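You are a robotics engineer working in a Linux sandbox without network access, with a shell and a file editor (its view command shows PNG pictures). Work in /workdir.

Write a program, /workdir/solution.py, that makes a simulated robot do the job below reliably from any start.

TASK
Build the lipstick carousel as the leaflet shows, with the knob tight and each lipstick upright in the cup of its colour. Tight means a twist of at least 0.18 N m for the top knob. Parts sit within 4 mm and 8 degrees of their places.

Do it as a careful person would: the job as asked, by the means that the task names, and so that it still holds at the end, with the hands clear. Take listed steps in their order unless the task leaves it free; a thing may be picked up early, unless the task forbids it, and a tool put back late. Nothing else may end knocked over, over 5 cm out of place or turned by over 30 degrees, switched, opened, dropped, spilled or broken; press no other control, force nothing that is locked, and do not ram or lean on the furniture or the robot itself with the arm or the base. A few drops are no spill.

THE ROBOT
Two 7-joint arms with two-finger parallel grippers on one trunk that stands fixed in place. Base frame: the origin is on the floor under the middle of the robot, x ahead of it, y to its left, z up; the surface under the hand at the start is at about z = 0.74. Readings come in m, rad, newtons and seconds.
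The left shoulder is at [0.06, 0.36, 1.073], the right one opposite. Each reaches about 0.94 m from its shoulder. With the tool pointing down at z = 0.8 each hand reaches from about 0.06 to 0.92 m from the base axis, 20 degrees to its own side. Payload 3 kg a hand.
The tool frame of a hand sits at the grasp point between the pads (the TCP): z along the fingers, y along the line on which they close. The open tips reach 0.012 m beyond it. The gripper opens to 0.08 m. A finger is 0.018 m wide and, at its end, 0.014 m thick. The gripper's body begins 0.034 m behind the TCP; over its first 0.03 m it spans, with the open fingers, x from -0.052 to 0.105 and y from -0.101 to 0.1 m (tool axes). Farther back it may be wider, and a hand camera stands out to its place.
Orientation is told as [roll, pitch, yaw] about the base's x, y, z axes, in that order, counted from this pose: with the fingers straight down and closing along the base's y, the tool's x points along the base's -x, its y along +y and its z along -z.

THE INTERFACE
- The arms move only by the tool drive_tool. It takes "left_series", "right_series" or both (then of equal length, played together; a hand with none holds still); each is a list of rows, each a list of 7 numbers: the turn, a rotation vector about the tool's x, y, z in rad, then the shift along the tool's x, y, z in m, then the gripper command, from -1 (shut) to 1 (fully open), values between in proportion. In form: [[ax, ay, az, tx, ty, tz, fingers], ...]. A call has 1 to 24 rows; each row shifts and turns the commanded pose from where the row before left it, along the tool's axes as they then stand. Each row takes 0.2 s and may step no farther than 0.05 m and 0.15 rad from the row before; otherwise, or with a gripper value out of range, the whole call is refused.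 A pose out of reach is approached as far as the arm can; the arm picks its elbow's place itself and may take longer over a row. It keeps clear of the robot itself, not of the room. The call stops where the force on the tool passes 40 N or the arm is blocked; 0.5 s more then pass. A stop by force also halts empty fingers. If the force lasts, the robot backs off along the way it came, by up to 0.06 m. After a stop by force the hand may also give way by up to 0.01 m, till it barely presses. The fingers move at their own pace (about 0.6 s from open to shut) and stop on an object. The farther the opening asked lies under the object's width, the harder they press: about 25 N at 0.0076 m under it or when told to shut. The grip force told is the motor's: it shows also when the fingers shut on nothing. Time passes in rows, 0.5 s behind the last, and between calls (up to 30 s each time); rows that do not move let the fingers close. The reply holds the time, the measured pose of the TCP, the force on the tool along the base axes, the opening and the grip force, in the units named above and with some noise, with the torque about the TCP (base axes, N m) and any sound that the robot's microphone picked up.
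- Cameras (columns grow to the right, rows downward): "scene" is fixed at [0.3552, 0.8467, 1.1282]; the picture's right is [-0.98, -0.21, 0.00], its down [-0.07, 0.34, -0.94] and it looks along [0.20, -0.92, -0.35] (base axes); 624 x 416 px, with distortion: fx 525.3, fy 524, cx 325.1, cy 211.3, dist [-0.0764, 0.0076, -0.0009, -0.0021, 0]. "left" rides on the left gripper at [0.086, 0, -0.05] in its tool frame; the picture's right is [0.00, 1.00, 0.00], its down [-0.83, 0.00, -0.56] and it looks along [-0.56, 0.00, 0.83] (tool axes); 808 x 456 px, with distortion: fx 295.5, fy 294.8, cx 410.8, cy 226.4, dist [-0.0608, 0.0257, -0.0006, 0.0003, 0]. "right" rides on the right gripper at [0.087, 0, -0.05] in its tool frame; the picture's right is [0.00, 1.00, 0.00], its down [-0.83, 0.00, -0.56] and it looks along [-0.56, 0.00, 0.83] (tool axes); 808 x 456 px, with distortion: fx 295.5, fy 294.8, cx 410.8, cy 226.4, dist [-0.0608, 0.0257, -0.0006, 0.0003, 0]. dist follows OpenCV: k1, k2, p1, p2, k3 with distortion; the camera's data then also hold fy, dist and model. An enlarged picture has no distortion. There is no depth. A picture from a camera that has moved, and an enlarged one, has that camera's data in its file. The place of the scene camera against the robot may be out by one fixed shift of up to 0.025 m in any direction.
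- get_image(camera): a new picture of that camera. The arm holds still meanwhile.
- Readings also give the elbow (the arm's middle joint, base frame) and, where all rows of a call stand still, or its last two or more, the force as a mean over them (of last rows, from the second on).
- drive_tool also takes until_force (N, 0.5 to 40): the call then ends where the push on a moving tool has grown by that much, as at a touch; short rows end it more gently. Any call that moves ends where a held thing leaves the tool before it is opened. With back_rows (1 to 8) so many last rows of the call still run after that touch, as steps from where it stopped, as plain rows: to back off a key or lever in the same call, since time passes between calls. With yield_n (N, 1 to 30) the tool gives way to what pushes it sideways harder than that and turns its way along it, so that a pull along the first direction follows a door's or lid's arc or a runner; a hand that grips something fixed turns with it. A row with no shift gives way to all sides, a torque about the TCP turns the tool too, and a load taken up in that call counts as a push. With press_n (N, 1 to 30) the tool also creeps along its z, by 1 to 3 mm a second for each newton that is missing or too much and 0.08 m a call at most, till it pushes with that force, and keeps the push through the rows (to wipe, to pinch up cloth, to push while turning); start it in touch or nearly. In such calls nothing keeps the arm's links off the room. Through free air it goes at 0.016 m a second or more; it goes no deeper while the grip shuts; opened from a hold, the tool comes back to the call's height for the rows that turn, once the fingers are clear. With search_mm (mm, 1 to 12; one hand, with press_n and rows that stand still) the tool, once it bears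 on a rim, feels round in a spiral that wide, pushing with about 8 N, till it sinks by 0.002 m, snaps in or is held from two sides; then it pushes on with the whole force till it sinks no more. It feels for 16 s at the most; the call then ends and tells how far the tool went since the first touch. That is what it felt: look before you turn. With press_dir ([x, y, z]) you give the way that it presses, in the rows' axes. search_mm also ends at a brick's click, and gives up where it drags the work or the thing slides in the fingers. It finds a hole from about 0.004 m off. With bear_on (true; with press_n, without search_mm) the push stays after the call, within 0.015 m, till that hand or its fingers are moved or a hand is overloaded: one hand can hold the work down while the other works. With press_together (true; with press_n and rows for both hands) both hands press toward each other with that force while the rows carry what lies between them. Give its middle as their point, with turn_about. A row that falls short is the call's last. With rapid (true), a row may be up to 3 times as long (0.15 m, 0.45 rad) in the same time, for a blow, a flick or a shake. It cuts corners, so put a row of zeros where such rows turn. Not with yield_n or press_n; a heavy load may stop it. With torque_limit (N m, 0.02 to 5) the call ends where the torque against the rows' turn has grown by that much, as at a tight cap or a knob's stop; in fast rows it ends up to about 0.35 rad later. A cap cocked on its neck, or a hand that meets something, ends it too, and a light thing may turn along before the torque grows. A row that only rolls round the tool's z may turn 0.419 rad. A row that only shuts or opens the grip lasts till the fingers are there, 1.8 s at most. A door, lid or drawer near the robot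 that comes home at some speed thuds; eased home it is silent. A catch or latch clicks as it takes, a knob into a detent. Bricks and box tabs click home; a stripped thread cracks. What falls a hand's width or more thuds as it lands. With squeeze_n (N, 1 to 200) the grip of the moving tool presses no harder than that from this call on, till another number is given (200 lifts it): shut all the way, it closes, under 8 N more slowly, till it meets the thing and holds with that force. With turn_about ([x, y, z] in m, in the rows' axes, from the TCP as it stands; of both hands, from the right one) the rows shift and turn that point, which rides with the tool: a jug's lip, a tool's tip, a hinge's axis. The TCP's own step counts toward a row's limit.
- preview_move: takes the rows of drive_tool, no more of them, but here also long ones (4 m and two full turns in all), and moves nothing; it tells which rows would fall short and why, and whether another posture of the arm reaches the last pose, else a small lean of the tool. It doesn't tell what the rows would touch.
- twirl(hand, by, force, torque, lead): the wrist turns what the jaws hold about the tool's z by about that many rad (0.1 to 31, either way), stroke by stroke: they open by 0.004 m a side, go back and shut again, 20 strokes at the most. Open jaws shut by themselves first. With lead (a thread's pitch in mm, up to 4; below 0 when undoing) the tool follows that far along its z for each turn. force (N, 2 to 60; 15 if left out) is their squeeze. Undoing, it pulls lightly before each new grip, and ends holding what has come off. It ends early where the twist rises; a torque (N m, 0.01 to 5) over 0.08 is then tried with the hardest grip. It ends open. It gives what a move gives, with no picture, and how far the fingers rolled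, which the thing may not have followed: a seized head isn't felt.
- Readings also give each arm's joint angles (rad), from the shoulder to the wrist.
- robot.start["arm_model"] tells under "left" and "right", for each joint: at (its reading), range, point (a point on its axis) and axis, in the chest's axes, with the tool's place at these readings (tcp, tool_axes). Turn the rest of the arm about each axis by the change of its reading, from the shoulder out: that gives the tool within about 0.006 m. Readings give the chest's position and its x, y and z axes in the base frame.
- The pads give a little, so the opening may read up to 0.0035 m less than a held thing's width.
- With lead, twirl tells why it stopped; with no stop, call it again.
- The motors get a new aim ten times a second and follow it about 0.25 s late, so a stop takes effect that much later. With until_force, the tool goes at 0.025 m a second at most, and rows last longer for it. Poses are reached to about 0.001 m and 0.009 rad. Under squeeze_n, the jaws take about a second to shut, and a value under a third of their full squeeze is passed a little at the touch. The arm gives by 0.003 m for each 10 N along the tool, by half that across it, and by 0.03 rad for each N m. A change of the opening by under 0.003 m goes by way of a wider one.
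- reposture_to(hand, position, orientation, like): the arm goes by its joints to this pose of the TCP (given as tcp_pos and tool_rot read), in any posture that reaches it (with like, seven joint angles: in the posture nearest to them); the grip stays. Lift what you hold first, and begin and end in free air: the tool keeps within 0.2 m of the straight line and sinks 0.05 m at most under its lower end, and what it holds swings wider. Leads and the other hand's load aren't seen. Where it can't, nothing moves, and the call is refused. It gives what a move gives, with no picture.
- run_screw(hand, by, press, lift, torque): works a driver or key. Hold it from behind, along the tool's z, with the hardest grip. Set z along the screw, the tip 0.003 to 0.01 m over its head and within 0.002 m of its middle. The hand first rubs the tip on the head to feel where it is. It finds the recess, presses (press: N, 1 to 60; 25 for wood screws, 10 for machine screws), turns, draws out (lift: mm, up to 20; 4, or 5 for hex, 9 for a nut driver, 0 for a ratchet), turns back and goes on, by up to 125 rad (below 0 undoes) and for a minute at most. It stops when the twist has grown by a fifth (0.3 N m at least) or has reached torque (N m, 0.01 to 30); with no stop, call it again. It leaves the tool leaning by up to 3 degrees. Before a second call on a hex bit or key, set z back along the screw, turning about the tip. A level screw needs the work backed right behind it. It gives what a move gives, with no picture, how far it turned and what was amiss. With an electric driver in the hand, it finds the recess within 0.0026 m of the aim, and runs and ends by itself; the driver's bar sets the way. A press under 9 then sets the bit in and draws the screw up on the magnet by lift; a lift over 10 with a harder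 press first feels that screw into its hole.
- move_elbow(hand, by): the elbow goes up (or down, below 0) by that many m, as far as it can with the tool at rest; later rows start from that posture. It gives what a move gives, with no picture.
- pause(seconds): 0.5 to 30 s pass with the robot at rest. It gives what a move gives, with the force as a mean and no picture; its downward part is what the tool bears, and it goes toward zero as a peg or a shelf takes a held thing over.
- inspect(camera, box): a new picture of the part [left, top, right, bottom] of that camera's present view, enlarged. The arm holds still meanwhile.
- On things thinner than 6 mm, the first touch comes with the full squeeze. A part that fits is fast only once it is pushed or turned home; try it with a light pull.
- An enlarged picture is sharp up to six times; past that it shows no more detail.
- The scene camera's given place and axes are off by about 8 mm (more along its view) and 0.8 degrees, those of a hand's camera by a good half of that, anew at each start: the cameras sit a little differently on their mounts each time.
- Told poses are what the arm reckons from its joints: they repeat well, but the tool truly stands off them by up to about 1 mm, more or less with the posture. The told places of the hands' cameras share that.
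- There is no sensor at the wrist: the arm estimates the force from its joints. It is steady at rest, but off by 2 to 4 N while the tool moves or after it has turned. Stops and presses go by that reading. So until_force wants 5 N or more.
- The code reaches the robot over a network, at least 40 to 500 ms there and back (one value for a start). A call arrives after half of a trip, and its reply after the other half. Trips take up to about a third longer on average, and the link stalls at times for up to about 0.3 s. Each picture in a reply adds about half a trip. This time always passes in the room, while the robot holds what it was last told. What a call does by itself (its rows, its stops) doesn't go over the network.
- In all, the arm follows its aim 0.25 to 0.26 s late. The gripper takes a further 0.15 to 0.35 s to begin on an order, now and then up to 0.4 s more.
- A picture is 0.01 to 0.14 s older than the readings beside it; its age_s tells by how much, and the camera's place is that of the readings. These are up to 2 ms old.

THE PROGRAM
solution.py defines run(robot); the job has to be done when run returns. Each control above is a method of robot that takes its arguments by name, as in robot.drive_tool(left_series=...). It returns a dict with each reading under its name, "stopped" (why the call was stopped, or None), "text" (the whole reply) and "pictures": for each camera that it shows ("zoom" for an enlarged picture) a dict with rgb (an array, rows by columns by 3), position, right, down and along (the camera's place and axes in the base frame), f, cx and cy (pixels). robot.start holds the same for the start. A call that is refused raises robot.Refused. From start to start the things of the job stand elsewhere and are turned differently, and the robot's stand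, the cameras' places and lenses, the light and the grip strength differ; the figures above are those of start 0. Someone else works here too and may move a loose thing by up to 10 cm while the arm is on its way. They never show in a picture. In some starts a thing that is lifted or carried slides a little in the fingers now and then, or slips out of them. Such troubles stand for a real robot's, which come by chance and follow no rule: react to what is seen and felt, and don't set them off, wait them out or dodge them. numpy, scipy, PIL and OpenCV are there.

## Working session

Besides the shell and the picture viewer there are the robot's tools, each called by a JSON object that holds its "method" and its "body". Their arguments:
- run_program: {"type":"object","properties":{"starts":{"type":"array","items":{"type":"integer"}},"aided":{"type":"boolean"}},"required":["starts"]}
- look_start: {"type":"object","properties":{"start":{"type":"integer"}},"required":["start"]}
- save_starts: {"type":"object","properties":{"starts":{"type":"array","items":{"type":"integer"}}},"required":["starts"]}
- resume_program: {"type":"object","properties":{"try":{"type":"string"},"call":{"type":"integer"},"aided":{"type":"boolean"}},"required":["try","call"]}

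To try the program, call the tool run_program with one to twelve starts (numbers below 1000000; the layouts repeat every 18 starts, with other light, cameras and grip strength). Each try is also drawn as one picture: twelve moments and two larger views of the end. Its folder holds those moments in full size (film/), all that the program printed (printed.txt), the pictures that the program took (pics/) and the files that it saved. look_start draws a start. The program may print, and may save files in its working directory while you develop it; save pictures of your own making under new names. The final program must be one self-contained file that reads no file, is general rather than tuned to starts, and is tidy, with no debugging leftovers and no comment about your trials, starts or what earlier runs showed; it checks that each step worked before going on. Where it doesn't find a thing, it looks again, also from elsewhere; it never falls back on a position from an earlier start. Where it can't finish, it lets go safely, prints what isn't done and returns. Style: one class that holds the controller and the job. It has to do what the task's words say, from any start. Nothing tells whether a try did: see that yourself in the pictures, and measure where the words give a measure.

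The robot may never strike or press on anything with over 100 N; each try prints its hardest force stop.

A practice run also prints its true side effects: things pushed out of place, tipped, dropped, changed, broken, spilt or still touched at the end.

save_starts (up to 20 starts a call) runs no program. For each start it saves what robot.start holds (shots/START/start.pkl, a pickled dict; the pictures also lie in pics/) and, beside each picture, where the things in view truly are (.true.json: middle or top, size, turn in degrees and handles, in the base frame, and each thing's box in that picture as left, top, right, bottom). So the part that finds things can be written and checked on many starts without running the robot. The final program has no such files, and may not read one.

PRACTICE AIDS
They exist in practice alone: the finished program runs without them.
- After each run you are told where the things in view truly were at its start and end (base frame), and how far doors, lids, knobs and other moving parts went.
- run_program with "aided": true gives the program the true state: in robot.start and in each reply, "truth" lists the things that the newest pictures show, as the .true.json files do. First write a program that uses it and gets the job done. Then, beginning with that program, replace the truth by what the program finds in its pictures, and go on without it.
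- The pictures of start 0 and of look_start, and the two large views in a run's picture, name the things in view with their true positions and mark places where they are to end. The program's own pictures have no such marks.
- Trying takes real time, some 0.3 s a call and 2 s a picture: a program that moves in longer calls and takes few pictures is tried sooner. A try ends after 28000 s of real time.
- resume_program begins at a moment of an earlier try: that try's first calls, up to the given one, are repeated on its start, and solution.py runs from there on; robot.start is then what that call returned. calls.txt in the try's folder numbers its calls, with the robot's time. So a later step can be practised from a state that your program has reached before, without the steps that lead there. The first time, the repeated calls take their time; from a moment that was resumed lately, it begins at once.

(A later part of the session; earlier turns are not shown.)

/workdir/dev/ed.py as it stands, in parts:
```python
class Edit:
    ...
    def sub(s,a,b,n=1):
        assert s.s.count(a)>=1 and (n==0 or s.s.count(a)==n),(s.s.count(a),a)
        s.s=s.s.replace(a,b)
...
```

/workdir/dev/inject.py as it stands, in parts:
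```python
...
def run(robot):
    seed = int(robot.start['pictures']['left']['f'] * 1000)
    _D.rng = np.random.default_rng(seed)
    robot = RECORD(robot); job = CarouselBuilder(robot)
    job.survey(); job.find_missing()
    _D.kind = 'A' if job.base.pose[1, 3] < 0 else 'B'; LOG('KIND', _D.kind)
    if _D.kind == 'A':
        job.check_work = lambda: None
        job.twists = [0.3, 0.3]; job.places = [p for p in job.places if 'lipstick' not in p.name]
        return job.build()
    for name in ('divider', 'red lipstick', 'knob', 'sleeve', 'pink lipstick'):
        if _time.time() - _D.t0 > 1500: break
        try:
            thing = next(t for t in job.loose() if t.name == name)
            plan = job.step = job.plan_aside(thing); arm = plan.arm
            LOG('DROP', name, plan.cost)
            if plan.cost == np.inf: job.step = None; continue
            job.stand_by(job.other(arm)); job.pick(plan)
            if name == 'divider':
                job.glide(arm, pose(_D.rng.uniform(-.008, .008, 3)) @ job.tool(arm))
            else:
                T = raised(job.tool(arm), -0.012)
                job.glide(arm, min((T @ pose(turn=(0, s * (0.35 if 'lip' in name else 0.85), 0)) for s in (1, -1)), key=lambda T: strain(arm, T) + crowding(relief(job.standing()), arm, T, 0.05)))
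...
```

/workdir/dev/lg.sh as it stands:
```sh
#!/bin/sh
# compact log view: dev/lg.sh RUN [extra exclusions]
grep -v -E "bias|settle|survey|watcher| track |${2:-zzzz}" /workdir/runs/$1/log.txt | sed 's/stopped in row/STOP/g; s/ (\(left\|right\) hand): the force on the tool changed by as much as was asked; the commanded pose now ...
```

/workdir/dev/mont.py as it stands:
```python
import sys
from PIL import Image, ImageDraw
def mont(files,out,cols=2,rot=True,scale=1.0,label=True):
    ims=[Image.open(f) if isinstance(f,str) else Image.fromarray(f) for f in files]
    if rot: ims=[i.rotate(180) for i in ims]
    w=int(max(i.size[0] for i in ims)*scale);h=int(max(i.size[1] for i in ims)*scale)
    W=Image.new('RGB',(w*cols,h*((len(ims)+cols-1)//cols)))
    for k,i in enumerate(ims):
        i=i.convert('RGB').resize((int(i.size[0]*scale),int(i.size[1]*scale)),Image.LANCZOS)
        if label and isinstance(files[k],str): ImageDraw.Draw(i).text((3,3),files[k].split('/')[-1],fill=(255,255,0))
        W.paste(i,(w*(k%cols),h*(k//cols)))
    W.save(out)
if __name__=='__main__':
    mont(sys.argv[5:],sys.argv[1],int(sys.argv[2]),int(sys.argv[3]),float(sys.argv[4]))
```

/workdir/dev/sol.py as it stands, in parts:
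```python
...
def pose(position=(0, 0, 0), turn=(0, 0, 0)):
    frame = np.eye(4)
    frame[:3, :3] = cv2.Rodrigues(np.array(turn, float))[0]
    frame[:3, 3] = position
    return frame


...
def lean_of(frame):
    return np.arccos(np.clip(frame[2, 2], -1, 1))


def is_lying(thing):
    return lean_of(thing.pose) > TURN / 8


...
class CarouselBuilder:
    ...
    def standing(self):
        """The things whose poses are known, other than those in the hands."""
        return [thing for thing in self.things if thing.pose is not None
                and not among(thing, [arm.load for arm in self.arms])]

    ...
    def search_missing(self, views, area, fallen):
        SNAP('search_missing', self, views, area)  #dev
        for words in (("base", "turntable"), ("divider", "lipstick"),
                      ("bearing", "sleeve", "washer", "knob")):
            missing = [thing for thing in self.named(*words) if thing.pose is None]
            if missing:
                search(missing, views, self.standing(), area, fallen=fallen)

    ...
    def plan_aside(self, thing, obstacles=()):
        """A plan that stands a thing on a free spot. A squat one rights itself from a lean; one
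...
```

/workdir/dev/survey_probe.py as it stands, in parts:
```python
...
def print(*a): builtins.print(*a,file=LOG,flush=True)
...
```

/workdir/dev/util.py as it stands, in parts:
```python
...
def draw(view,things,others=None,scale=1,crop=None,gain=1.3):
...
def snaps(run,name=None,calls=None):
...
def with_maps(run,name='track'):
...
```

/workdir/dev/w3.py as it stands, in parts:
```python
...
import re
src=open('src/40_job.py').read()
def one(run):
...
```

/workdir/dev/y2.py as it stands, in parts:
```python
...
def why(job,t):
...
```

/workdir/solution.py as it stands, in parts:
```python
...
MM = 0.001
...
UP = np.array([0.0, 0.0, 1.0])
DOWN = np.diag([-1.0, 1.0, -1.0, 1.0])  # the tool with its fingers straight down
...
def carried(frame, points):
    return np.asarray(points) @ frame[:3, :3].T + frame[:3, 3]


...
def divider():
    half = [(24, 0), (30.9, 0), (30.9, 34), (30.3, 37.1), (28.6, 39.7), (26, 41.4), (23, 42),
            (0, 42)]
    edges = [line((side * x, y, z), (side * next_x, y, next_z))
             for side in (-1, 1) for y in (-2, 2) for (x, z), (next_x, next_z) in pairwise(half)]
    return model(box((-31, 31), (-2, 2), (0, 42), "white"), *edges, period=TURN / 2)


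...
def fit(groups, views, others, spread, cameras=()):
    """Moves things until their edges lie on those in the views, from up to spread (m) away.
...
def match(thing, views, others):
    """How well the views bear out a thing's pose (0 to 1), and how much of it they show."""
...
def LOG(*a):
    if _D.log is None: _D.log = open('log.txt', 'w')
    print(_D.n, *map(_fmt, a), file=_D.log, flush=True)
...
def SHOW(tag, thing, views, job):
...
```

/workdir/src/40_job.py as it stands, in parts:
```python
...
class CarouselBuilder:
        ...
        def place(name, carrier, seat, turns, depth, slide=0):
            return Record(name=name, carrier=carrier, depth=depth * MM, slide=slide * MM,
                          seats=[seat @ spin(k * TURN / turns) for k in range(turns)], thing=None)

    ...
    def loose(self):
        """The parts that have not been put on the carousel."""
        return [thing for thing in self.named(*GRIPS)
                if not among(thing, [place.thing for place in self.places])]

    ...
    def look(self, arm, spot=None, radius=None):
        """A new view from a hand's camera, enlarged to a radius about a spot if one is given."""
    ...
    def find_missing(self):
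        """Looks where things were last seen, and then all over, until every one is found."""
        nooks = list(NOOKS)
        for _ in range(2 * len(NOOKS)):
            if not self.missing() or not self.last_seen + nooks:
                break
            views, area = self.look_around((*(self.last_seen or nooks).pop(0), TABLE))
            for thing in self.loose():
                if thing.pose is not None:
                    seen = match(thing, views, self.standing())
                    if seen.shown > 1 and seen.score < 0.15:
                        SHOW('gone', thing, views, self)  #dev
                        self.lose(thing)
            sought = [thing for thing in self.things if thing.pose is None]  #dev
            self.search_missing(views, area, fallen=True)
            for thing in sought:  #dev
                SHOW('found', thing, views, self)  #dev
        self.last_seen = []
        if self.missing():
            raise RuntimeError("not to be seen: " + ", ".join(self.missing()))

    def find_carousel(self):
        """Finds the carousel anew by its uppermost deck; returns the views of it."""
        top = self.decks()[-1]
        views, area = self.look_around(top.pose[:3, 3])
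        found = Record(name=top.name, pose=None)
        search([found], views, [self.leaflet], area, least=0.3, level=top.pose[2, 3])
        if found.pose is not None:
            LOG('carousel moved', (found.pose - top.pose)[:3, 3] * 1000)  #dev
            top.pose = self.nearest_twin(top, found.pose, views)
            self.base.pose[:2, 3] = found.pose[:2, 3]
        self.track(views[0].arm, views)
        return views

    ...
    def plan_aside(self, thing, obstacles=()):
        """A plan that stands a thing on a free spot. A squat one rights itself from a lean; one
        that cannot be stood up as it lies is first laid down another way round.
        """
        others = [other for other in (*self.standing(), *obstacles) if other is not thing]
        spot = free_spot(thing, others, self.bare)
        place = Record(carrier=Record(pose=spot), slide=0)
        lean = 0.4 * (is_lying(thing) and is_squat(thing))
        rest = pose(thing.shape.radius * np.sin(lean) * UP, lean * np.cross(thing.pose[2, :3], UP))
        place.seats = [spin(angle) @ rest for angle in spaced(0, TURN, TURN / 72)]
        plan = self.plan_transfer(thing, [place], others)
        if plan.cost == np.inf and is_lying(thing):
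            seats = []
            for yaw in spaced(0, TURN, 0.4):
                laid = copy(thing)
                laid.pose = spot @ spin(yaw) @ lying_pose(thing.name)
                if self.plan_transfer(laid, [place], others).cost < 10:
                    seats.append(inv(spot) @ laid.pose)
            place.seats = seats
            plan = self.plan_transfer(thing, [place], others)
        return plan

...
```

```bash
cd /workdir && for s in 257 254 253 265; do echo "--- $s"; sh dev/lg.sh 031_start$s " pick |elbow|arms| T .*force$| lower .*None|carousel| held " | sed 's/ [-0-9.]*\/[0-9.]*\/[0-9.]*//2g' | cut -c1-150; done
```

```text
--- 257
26 KIND B
26 DROP divider 2.695
44 found divider [0.5918 -0.2742 0.7587] -100.5 lean 89 0.84/0.92/0.39 err [-0.9 -0.4 0.2] tilt 90 yaw 0.5
44 == divider 110.8 right 2.5 0.076 (0.4356 -1.996) [ 0. -0. 169.6] (ASIDE [0.7050 -0.4450 0.7400] 1.571)
53 aside [ 0.2 -0. 0.3] [ 2.6 -16.6 -0.4]
57 T 145.3 STOP 11 force
57 lower [-0.2 1.2 5.4] STOP 11 force (-1.1 0.1 0.8)
65 found divider [0.7163 -0.4268 0.7424] -34.2 lean 89 0.79/0.95/0.68 err [-1.5 0.8 0.7] tilt 90 yaw -0.2
65 == divider 160.6 right 6.3 0.076 (0.5386 2.249) [ 50. 0. -124.2] (ASIDE [0.7050 -0.4450 0.7400] 1.49e-08)
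74 SETBACK the divider does not sit in the fingers
87 found divider [0.7177 -0.4766 0.7436] 148.6 lean 92 0.89/0.94/0.80 err [-1.4 0.3 1. ] tilt 90 yaw -0.4
87 == divider 204.5 right 7.8 0.076 (0.6969 -0.1914) [50. 0. 58.6] (ASIDE [0.7050 -0.4450 0.7400] 2.107e-08)
97 aside [0.4 0.4 0.3] [0. 3. 0.1]
110 found divider [0.7068 -0.4449 0.7407] 97.2 0.68/0.83/0.82 err [-2.2 0.1 0.7] tilt 0 yaw 0.2
110 DROP red lipstick 2.277
128 found red lipstick [0.7031 0.1754 0.7496] lean 91 0.71/0.90/0.84 err [-0.7 0.4 -0.9] tilt 90
128 == red lipstick 286.7 left 4.5 0.0325 (0.6229 -0.04965) [ 6. -0. -59.7] (ASIDE [0.5450 0.5350 0.7400] 1.571)
137 aside [ 0.4 -0.2 0.7] [-1.7 -5.4 -0. ]
140 T 317.6 STOP 11 force
140 lower [0.2 0.4 3.6] STOP 11 force (0.2 0.2 0.4)
148 found red lipstick [0.5154 0.5549 0.7492] lean 90 0.69/0.90/0.84 err [-0.4 0.3 -1.1] tilt 90
148 == red lipstick 330.6 left 6.3 0.0325 (0.5522 -0.06029) [ 35. -0. -33.] (ASIDE [0.5450 0.5350 0.7400] 0)
157 aside [ 0.3 -0.6 -0. ] [4. 1.9 0. ]
161 T 360.3 STOP 12 force
161 lower [-0.6 -0.5 3.7] STOP 12 force (0.4 0.3 1.9)
169 found red lipstick [0.5454 0.5340 0.7396] 0.83/0.92/0.84 err [-0.6 -0. -0.4] tilt 0
169 DROP knob 3.036
186 found knob [0.6543 0.2268 0.7521] lean 88 0.66/0.88/0.84
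186 == knob 407.5 left 15.5 0.08 (0.6079 0.07698) [ 40. -0. -74.3] (ASIDE [0.6950 0.5450 0.7400] 0.3996)
192 T 422.8 the left wrist leant on something, up to 8 N
193 T 424.5 the left wrist leant on something, up to 5 N
194 T 426.5 the left wrist leant on something, up to 5 N
195 aside [-0.4 -0.1 -0.9] [-2.6 35. -0. ]
207 found knob [0.6956 0.5463 0.7395] 0.79/0.90/0.57
207 DROP sleeve 11.58
216 T 475.2 STOP 8 (left hand): the force on the tool passed its limit at 40 N (the readings are from after the stop); the commanded pose is now the m
216 INJECTION FAILED the left arm was stopped: STOP 8 (left hand): the force on the tool passed its limit at 40 N (the readings are from after the sto
234 found sleeve [0.9256 0.3337 0.7387] 0.76/0.92/0.87 err [-0.4 -0.3 -1.3] tilt 0
234 DROP pink lipstick 0.2367
252 found pink lipstick [0.5628 -0.4025 0.7502] lean 90 0.52/0.89/0.84 err [-1.3 0.4 0.3] tilt 90
252 == pink lipstick 551.3 right 6 0.0265 (0.4341 -0.1407) [20. 0. 41.6] (ASIDE [0.5150 -0.4250 0.7400] 1.571)
261 aside [0.3 0.2 0.4] [ 0.1 -2.9 0. ]
264 T 578.5 STOP 11 force
264 lower [-0.8 -0. 4.3] STOP 11 force (0.5 0.7 1.8)
272 found pink lipstick [0.4938 -0.4539 0.7508] lean 91 0.62/0.94/0.77 err [-1. 0.9 0.3] tilt 90
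272 == pink lipstick 593.9 right 4.7 0.0325 (0.4755 -0.04832) [35. -0. 55.8] (ASIDE [0.5150 -0.4250 0.7400] 1.49e-08)
276 SETBACK the pink lipstick is not where it was
290 found pink lipstick [0.5577 -0.3844 0.7500] lean 90 0.58/0.91/0.84 err [-1.6 -0.1 -0. ] tilt 90
290 == pink lipstick 626.7 right 20.3 0.0265 (0.4757 0.2078) [ 0. -0. 34.3] (ASIDE [0.5150 -0.4250 0.7400] 1.571)
297 T 646.4 STOP 7 force
297 lower [0. 0.3 7.1] STOP 7 force (1.7 -1 1.6)
297 SETBACK the fingers do not get down beside the pink lipstick
311 found pink lipstick [0.5573 -0.3843 0.7507] lean 90 0.53/0.87/0.85 err [-1.9 -0.1 0.5] tilt 90
311 == pink lipstick 673.1 right 23.2 0.0265 (0.4754 0.2126) [ 0. -0. 34.] (ASIDE [0.5150 -0.4250 0.7400] 1.571)
318 T 692.2 STOP 8 force
318 lower [ 0.6 -0.5 6.7] STOP 8 force (0.2 -0.3 2.7)
318 SETBACK the fingers do not get down beside the pink lipstick
331 unwind right False [0.4470 -0.3791 0.9776] (2.487 0.419 -2.513 2.697 0.337 0.812 -0.262) 717.9
333 unwind [0.4493 -0.4988 1.1202] (-0.363 -0.443 0.017 2.396 0.01 1.187 -0.356) 725.5
335 found pink lipstick [0.5578 -0.3843 0.7503] lean 90 0.53/0.90/0.85 err [-1.4 -0.1 0.1] tilt 90
335 == pink lipstick 728.1 right 26.3 0.0265 (0.4759 0.2102) [ 0. -0. 34.2] (ASIDE [0.5150 -0.4250 0.7400] 1.571)
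343 T 749.2 STOP 7 force
343 lower [ 0.4 -0.4 7. ] STOP 7 force (-0.4 -0.1 0.3)
343 SETBACK the fingers do not get down beside the pink lipstick
--- 254
26 KIND B
26 DROP divider 1.893
44 found divider [0.4548 -0.2209 0.7423] -0.9 lean 88 0.47/0.92/0.57 err [ 0.5 -9.8 -15.8] tilt 90 yaw 89.1
44 == divider 110.4 right 1.9 0.018 (0.3223 -0.4015) [ 0. 0. 90.] (ASIDE [0.6750 -0.3150 0.7400] 0)
53 aside [ 0.2 0.8 -1.6] [ 1.1 1.8 -0.9]
56 T 142.9 STOP 11 force
56 lower [ 0.4 -0.6 4.9] STOP 11 force (0.4 1.3 1)
64 gone divider [0.4548 -0.2209 0.7423] -0.9 lean 88 -0.01/0.49/0.44 err [ 0.5 -9.8 -15.8] tilt 90 yaw 89.1
64 found divider [0.6762 -0.3153 0.7395] 53.5 0.78/0.95/0.79 err [-0.8 -0.3 -0.5] tilt 0 yaw 0.5
64 found divider MISSING
71 found divider [0.4744 -0.2325 0.7587] -89.8 lean 90 0.91/0.92/0.79 err [-0.6 -0.6 -0.3] tilt 90 yaw 0.2
71 == divider 172 right 2.2 0.07 (0.3337 1.1) [0. 0. 0.2] (ASIDE [0.4150 -0.4150 0.7400] 1.571)
80 aside [ 1.5 0.5 -0.4] [ -8.5 -65.9 1.2]
83 T 205.9 STOP 11 force
83 lower [-0. -0.1 3.7] STOP 11 force (-2.8 0.8 0)
92 found divider [0.4282 -0.3949 0.7431] -33.5 lean 91 0.88/0.94/0.68 err [-0.4 -0.4 0.7] tilt 90 yaw -0.5
92 == divider 222.3 right 7.1 0.076 (0.2911 1.92) [ 50. 0. -123.5] (ASIDE [0.4150 -0.4150 0.7400] 1.49e-08)
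102 aside [0.2 0.7 0.8] [ 5.2 -7.4 -1.5]
106 T 257.4 STOP 12 force
106 lower [-0.1 -0.1 2.6] STOP 12 force (0.6 0.8 -0.1)
115 found divider [0.4156 -0.4147 0.7397] 143.0 0.81/0.50/0.82 err [-0.4 -0.7 -0.3] tilt 0 yaw -0.0
115 DROP red lipstick 2.752
126 T 295.9 heard: thud
132 found red lipstick MISSING
138 found red lipstick MISSING
144 found red lipstick MISSING
150 found red lipstick MISSING
157 found red lipstick MISSING
163 found red lipstick MISSING
169 found red lipstick MISSING
169 INJECTION FAILED not to be seen: red lipstick
181 found red lipstick MISSING
187 found red lipstick MISSING
193 found red lipstick MISSING
199 found red lipstick MISSING
205 found red lipstick MISSING
211 found red lipstick MISSING
--- 253
26 KIND B
26 DROP divider 2.777
44 found divider [0.6700 -0.2790 0.7583] -91.6 lean 103 0.87/0.94/0.79 err [-0.4 -0.3 0.5] tilt 73 yaw 0.4
44 == pink lipstick 100.9 right 1.8 0.0325 (0.6121 0.04062) [ 0. 0. 55.] (ASIDE [0.5650 -0.5050 0.7400] 0)
53 aside [ 0.5 -0.2 -0.1] [ 8.4 -10. -0. ]
56 T 130.9 STOP 12 force
56 lower [-0. -0.3 4.5] STOP 12 force (1.4 1.2 -1.2)
64 found pink lipstick [0.5656 -0.5044 0.7405] 0.72/0.96/0.85 err [ 0.6 -0.4 0.5] tilt 0
64 == divider 143.8 right 1.7 0.018 (0.4334 -0.6781) [ 0. 0. 90.6] (ASIDE [0.8050 -0.3750 0.7400] 0)
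73 aside [ 1.2 0.7 -0.6] [-2.4 5.9 2. ]
79 unwind right False [0.7932 -0.3899 0.8515] (2.498 -1.089 -2.241 1.335 -0.88 1.129 -0.553) 175.1
81 unwind [0.4503 -0.5011 1.1206] (0.197 -0.503 -0.475 2.391 -0.237 1.213 -0.143) 181.8
87 found divider [0.8065 -0.3734 0.7403] 52.8 0.73/0.95/0.79 err [ 0.5 -0.4 0.3] tilt 0 yaw 0.8
87 == orange lipstick 190.3 right 0.6 0.0325 (0.5201 0.02943) [ 0. 0. 40.] (ASIDE [0.6950 -0.4850 0.7400] 0)
96 aside [ 0.1 -0.3 -1.2] [ 8.9 -8.9 -0. ]
99 T 212 STOP 10 force
99 lower [-0. 0. 6.9] STOP 10 force (-0.6 -0.9 0.9)
107 found orange lipstick [0.6951 -0.4839 0.7404] 0.74/0.93/0.84 err [0.1 0.1 0.4] tilt 0
107 NO PLAN
107 DROP red lipstick 0.3915
124 found red lipstick [0.5688 -0.4511 0.7499] lean 91 0.36/0.83/0.84 err [-0.5 -1. -0.4] tilt 90
124 == red lipstick 253.8 right 5.9 0.0325 (0.6216 0.06653) [50. -0. 44.3] (ASIDE [0.4450 -0.4350 0.7400] 1.49e-08)
134 aside [-0.5 1. 0.2] [-5.6 7.2 -0. ]
138 T 280 STOP 10 force
138 lower [0.5 0.2 3.3] STOP 10 force (-0.4 1.3 2.1)
147 found red lipstick [0.4456 -0.4357 0.7400] 0.76/0.88/0.84 err [ 0.6 -0.7 -0. ] tilt 0
147 DROP knob 2.154
165 found knob [0.4033 0.2816 0.7403] 0.72/0.85/0.51
165 DROP sleeve 7.136
176 T 352.4 the right wrist leant on something, up to 14 N
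186 found sleeve [0.5509 -0.0286 0.7517] lean 90 0.56/0.87/0.87 err [ 0.1 -0.7 -0.4] tilt 90
186 == sleeve 368.7 right 9.7 0.0376 (0.4515 -1.129) [ 35. 0. 169.6] (ASIDE [0.8950 -0.4850 0.7400] 0.4)
195 aside [-0.3 0.1 0.5] [ -1.7 -21.2 0. ]
207 found sleeve [0.8947 -0.4860 0.7396] 0.64/0.90/0.87 err [ 0.7 -1. -0.4] tilt 0
207 DROP pink lipstick 0.06853
224 found pink lipstick [0.5527 -0.5117 0.7501] lean 90 0.47/0.92/0.84 err [ 0.4 -0. 0. ] tilt 90
224 == pink lipstick 435.9 right 0.4 0.0325 (0.4848 0.02485) [ 0. 0. 31.4] (ASIDE [0.5550 -0.5150 0.7400] 1.571)
228 SETBACK the pink lipstick is not where it was
241 found pink lipstick [0.6094 -0.4770 0.7494] lean 90 0.55/0.92/0.84 err [ 0.9 0. -0.4] tilt 90
241 == pink lipstick 464.4 right 8.7 0.0265 (0.6901 0.1661) [50. 0. 32.] (ASIDE [0.5550 -0.5150 0.7400] 1.49e-08)
251 aside [-0.2 0. 0.7] [ 9. 11.4 0. ]
255 T 493.3 STOP 11 force
255 lower [ 0.5 -0.2 3.7] STOP 11 force (-0.4 0.8 0.4)
263 found pink lipstick [0.5556 -0.5145 0.7408] 0.74/0.97/0.84 err [ 0.6 -0.5 0.8] tilt 0
--- 265
26 KIND B
26 DROP divider 2.114
44 found divider [0.6215 -0.2794 0.7548] 89.0 lean 81 0.79/0.92/0.54 err [-0.7 -1.8 -1. ] tilt 90 yaw -0.0
44 == divider 109.4 right 2.1 0.018 (0.4816 -0.6784) [ 0. 0. 89.8] (ASIDE [0.5050 -0.4350 0.7400] 0)
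53 aside [ 2.2 0.6 -0.3] [ 1.2 -3.6 0.6]
56 T 142.7 STOP 11 force
56 lower [-0.1 0.2 3.2] STOP 11 force (0.4 0.1 0.4)
64 found divider [0.5075 -0.4328 0.7391] 52.6 0.62/0.95/0.79 err [ 0.5 -0.8 -0.9] tilt 0 yaw -0.4
64 == divider 156.8 right 1.3 0.018 (0.4445 -0.6739) [ 0. 0. 90.] (ASIDE [0.8150 -0.2850 0.7400] 0)
74 aside [ 0.7 0. -0.4] [ 1.9 1. -0.2]
77 T 187.3 STOP 11 force
77 lower [0.2 0.3 3.1] STOP 11 force (-0.3 0.3 -0.2)
85 found divider [0.8162 -0.2841 0.7394] 53.3 0.63/0.95/0.79 err [ 0.2 -1.1 -0.6] tilt 0 yaw 1.3
85 == divider 201.2 right 2.1 0.018 (0.4052 -0.7954) [12. 0. 90.2] (ASIDE [0.8750 -0.4350 0.7400] 0)
94 aside [ 0.9 0. -1.5] [ 0.3 5.2 -0. ]
105 found divider [0.8766 -0.4355 0.7399] 27.2 0.72/0.94/0.79 err [-0.4 -1.5 -0.1] tilt 0 yaw 0.2
105 NO PLAN
```

```bash
cd /workdir && grep -c "leant" runs/02[3-8]_*/log.txt | grep -v ":0"; cat > dev/y4.py <<'EOF'
from util import *
exec(open('dev/y2.py').read().split('def one')[0])
def one(a):
    run,c=a.split(':')
    for n,nm,job,(views,area) in with_maps(run,'search_missing'):
        if n!=int(c): continue
        sol.SNAP=lambda *a:None; sought=[t for t in job.things if t.pose is None]
        sol.DEBUG=lambda o,m: print('   ',a,o.name,o.pose[:3,3],round(np.degrees(lean_of(o.pose)),1),round(m.score,2),round(m.edge,2),round(m.colour,2)) if m.score>.25 and o.name=='sleeve' else None
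        job.search_missing(views,area,True)
        for t in job.standing():
            if is_lying(t): print(a,t.name,t.pose[:3,3],t.pose[2,:3],why(job,t),job.plan_aside(t).cost)
        if c=='200': mont([draw(v,[],scale=3,crop=(np.array([.4727,.1312,.75]),300)) for v in views],'my/a.png',3,False,1)
        break
from multiprocessing import Pool
Pool(2).map(one,sys.argv[1:],1)
EOF
time python dev/y4.py 031_start253:107 031_start265:105 031_start265:44 031_start214:44 031_start263:200
```

```text
031_start253:107 divider [ 0.67  -0.279  0.758] [-0.012  0.972 -0.233] pickable x24 tilts [-20, -12, -6, 0, 6, 12, 20, 28, 35, 40, 45, 50] arms {'right', 'left'} spot [ 0.895 -0.485] inf
031_start214:44 divider [ 0.443 -0.328  0.756] [-0.001  0.988  0.155] pickable x2 tilts [20] arms {'right', 'left'} spot [ 0.715 -0.305] inf
    031_start263:200 sleeve [0.47  0.142 0.741] 0.0 0.32 0.35 0.82
    031_start263:200 sleeve [0.47  0.142 0.742] 0.0 0.32 0.35 0.82
    031_start263:200 sleeve [0.461 0.141 0.747] 83.1 0.29 0.36 0.64
    031_start263:200 sleeve [0.459 0.14  0.757] 97.9 0.29 0.31 0.83
031_start265:105 divider [ 0.622 -0.279  0.755] [-0.002  0.988  0.154] pickable x14 tilts [-20, -12, -6, 6, 12, 20, 28, 35, 40, 45, 50, 55] arms {'right', 'left'} spot [ 0.965 -0.305] inf
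031_start265:44 divider [ 0.622 -0.279  0.755] [-0.002  0.988  0.154] pickable x5 tilts [-12, -6, 6, 12, 20] arms {'right'} spot [ 0.505 -0.435] inf
real	0m21.165s
user	0m36.270s
sys	0m0.544s
```

View /workdir/my/a.png

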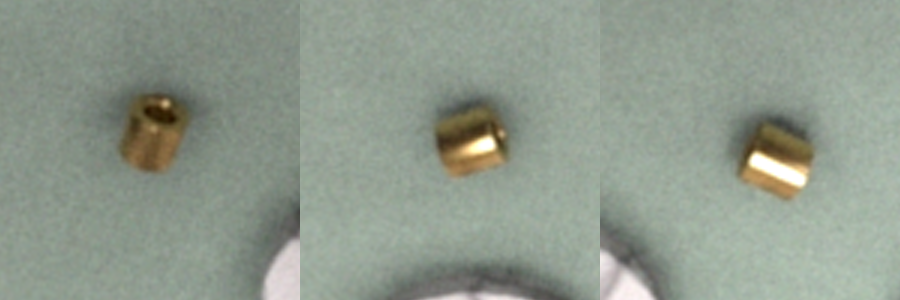

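```bash
cd /workdir/dev && cat > e.py <<'EOF'
from ed import Edit
with Edit('src/40_job.py') as e:
    e.sub('''            place.seats = seats
''','''            place.seats, place.slide = seats, 0.012
''')
    e.sub('''            sought = [thing for thing in self.things if thing.pose is None]  #dev
            self.search_missing(views, area, fallen=True)
            for thing in sought:  #dev
''','''            sought = [thing for thing in self.things if thing.pose is None]
            self.search_missing(views, area, fallen=True)
            for thing in sought:
                if thing.name == "divider" and thing.pose is not None and is_lying(thing):
                    self.find_top_edge(views[-1].arm, thing)
''')
    e.sub('''    def find_carousel(self):''','''    def find_top_edge(self, arm, divider):
        """Only its rounded corners, seen enlarged, tell which way round a fallen divider lies."""
        shape, twin = divider.shape, copy(divider)
        twin.pose = divider.pose @ pose(shape.height * UP) @ DOWN
        views = [self.look(arm, carried(divider.pose, shape.middle), shape.size + 0.012)]
        for part in (divider, twin):
            fit([([part], [2 * MM, 2 * MM, 0.3 * MM, 0.01, 0.01, 0.03])], views, [], 0.004)
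        LOG('  top edge', match(divider, views, []).edge, match(twin, views, []).edge)  #dev
        divider.pose = max((divider, twin), key=lambda part: match(part, views, []).edge).pose

    def find_carousel(self):''')
with Edit('dev/inject.py') as e:
    e.sub("lambda: None","int")
    e.sub("'A' if job.base.pose[1, 3] < 0 else 'B'","'B' if 0.018 < job.base.pose[1, 3] < 0.055 else 'A'")
    e.sub("('divider', 'red lipstick', 'knob', 'sleeve', 'pink lipstick')","('divider', 'divider', 'divider')")
    e.sub("thing = next(t for t in job.loose() if t.name == name)","thing = max((t for t in job.loose() if t.name == name and not is_lying(t)), key=lambda t: t.pose[2, 3])")
    e.sub("; arm = plan.arm","; arm = getattr(plan, 'arm', 0)")
    e.sub("> 1500","> 1100"); e.sub("> 1700","> 1400")
EOF
python e.py; cd ..; ./build.sh; python dev/y4.py 031_start253:44 031_start265:44 031_start214:44; cat > dev/y5.py <<'EOF'
from util import *
import io
# the orientation test on the plain views
for a in ('031_start263:44','031_start263:64','031_start257:44','031_start253:44'):
    run,c=a.split(':')
    for n,nm,job,(views,area) in snaps(run,'search_missing',[int(c)]):
        sol.SNAP=lambda *a:None; sought=[t for t in job.things if t.pose is None]
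        job.search_missing(views,area,True); job.look=lambda *a: views[-1]
        job.find_top_edge(None,sought[0]); SHOW('found',sought[0],views,job)
EOF
python dev/y5.py; cat dev/inject.py >> solution.py
```

```text
031_start253:44 divider [ 0.67  -0.279  0.758] [-0.012  0.972 -0.233] pickable x14 tilts [-20, -12, -6, 0, 6, 12, 20, 28] arms {'right'} spot [ 0.565 -0.505] 10.914859994630643
031_start214:44 divider [ 0.443 -0.328  0.756] [-0.001  0.988  0.155] pickable x2 tilts [20] arms {'left', 'right'} spot [ 0.715 -0.305] 11.224748833167855
031_start265:44 divider [ 0.622 -0.279  0.755] [-0.002  0.988  0.154] pickable x5 tilts [-12, -6, 6, 12, 20] arms {'right'} spot [ 0.505 -0.435] 7.259722677252436
44   top edge 0.803 0.8912
44 found divider [0.4718 -0.2733 0.7417] -86.6 lean 88 0.89/0.92/0.79 0.90/0.93/0.79 0.89/0.87/0.80 err [-0.129  0.451  0.454] tilt 90 yaw 0.4
64   top edge 0.7851 0.8936
64 found divider [0.7386 -0.3559 0.7424] -11.1 lean 89 0.86/0.94/0.68 0.88/0.93/0.80 0.89/0.91/0.79 err [-0.434  0.542  0.906] tilt 90 yaw -0.1
44   top edge 0.87 0.8056
44 found divider [0.5923 -0.2744 0.7587] -100.7 lean 89 0.84/0.92/0.41 0.84/0.91/0.38 0.83/0.93/0.46 err [-0.344 -0.524  0.228] tilt 90 yaw 0.3
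44   top edge 0.8688 0.8771
44 found divider [0.6296 -0.2775 0.7486] 88.6 lean 76 0.88/0.94/0.68 0.86/0.92/0.68 0.88/0.89/0.68 err [ 0.035 -0.12   0.513] tilt 73 yaw 0.6
```

```bash
cd /workdir && ls && ls dev && cp -r src dev/src_v8 && wc -l src/* && cat build.sh && cat dev/inject.py && tail -5 solution.py
```

```text
build.sh
dev
log.txt
my
pics
runs
shots
solution.py
src
start0
c1.py
c2.py
c3.py
d1.py
d2.py
d3.py
d4.py
devtools.py
e.py
e1.py
ed.py
ends.py
fake.py
inject.py
kn.sh
lg.sh
lib0.py
lib1.py
m1.py
m2.py
m3.py
m4.py
mem.py
mont.py
mp.py
p1.py
p2.py
p3.py
p4.py
p5.py
p6.py
pv.py
res.py
s1.py
s2.py
s3.py
s4.py
s5.py
s6.py
sol.py
src_v1
src_v2
src_v3
src_v4
src_v5
src_v6
src_v7
st.py
survey_probe.py
t1.py
t2.py
t3.py
t4.py
t5.py
t6.py
truth.py
util.py
v1.py
v2.py
w1.py
w2.py
w3.py
x1.py
y1.py
y2.py
y3.py
y4.py
y5.py
   86 src/00_head.py
  174 src/10_shapes.py
  292 src/20_vision.py
  181 src/30_search.py
  168 src/35_plan.py
  815 src/40_job.py
 1716 total
#!/bin/sh
# ./build.sh -> solution.py with logging;  ./build.sh final -> clean solution.py
cd /workdir && cat src/[0-9]*.py dev/devtools.py > dev/sol.py
if [ "$1" = final ]; then cat src/[0-9]*.py | grep -v '#dev$' > solution.py; else cp dev/sol.py solution.py; fi


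def MISALIGN(job, arm):
    if _D.kind == 'A':
        a = _D.rng.uniform(0, TURN); d = 0.0028 * np.array([np.cos(a), np.sin(a), 0])
        arm.hold = inv(pose(d) @ arm.load.pose) @ job.tool(arm); LOG('  MISALIGN', -d * 1000)
def run(robot):
    seed = int(robot.start['pictures']['left']['f'] * 1000)
    _D.rng = np.random.default_rng(seed)
    robot = RECORD(robot); job = CarouselBuilder(robot)
    job.survey(); job.find_missing()
    _D.kind = 'B' if 0.018 < job.base.pose[1, 3] < 0.055 else 'A'; LOG('KIND', _D.kind)
    if _D.kind == 'A':
        job.check_work = int
        job.twists = [0.3, 0.3]; job.places = [p for p in job.places if 'lipstick' not in p.name]
        return job.build()
    for name in ('divider', 'divider', 'divider'):
        if _time.time() - _D.t0 > 1100: break
        try:
            thing = max((t for t in job.loose() if t.name == name and not is_lying(t)), key=lambda t: t.pose[2, 3])
            plan = job.step = job.plan_aside(thing); arm = getattr(plan, 'arm', 0)
            LOG('DROP', name, plan.cost)
            if plan.cost == np.inf: job.step = None; continue
            job.stand_by(job.other(arm)); job.pick(plan)
            if name == 'divider':
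                job.glide(arm, pose(_D.rng.uniform(-.008, .008, 3)) @ job.tool(arm))
            else:
                T = raised(job.tool(arm), -0.012)
                job.glide(arm, min((T @ pose(turn=(0, s * (0.35 if 'lip' in name else 0.85), 0)) for s in (1, -1)), key=lambda T: strain(arm, T) + crowding(relief(job.standing()), arm, T, 0.05)))
            arm.load = None; job.set_fingers(arm, plan.grip.width + 0.03); job.glide(arm, raised(job.tool(arm), .08))
            job.step = None; job.lose(thing); job.find_missing()
        except RuntimeError as e:
            LOG('INJECTION FAILED', e); job.take_stock(); job.find_missing(); continue
        for _ in range(5):
            try:
                if job.step is not None: job.take_stock(); job.find_missing()
                fallen = [t for t in job.loose() if is_lying(t)]
                if not fallen or _time.time() - _D.t0 > 1400: break
                plan = next((p for p in map(job.plan_aside, job.loose_near(fallen[0], .13)) if p.cost < np.inf), None)
                if plan is None: LOG('NO PLAN'); job.things = [t for t in job.things]; fallen[0].name = 'junk'; break
                job.transfer(plan)
            except (RuntimeError, robot.Refused) as e:
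                LOG('SETBACK', e)
                plan = next((p for p in map(job.plan_aside, job.loose_near(fallen[0], .13)) if p.cost < np.inf), None)
                if plan is None: LOG('NO PLAN'); job.things = [t for t in job.things]; fallen[0].name = 'junk'; break
                job.transfer(plan)
            except (RuntimeError, robot.Refused) as e:
                LOG('SETBACK', e)
```

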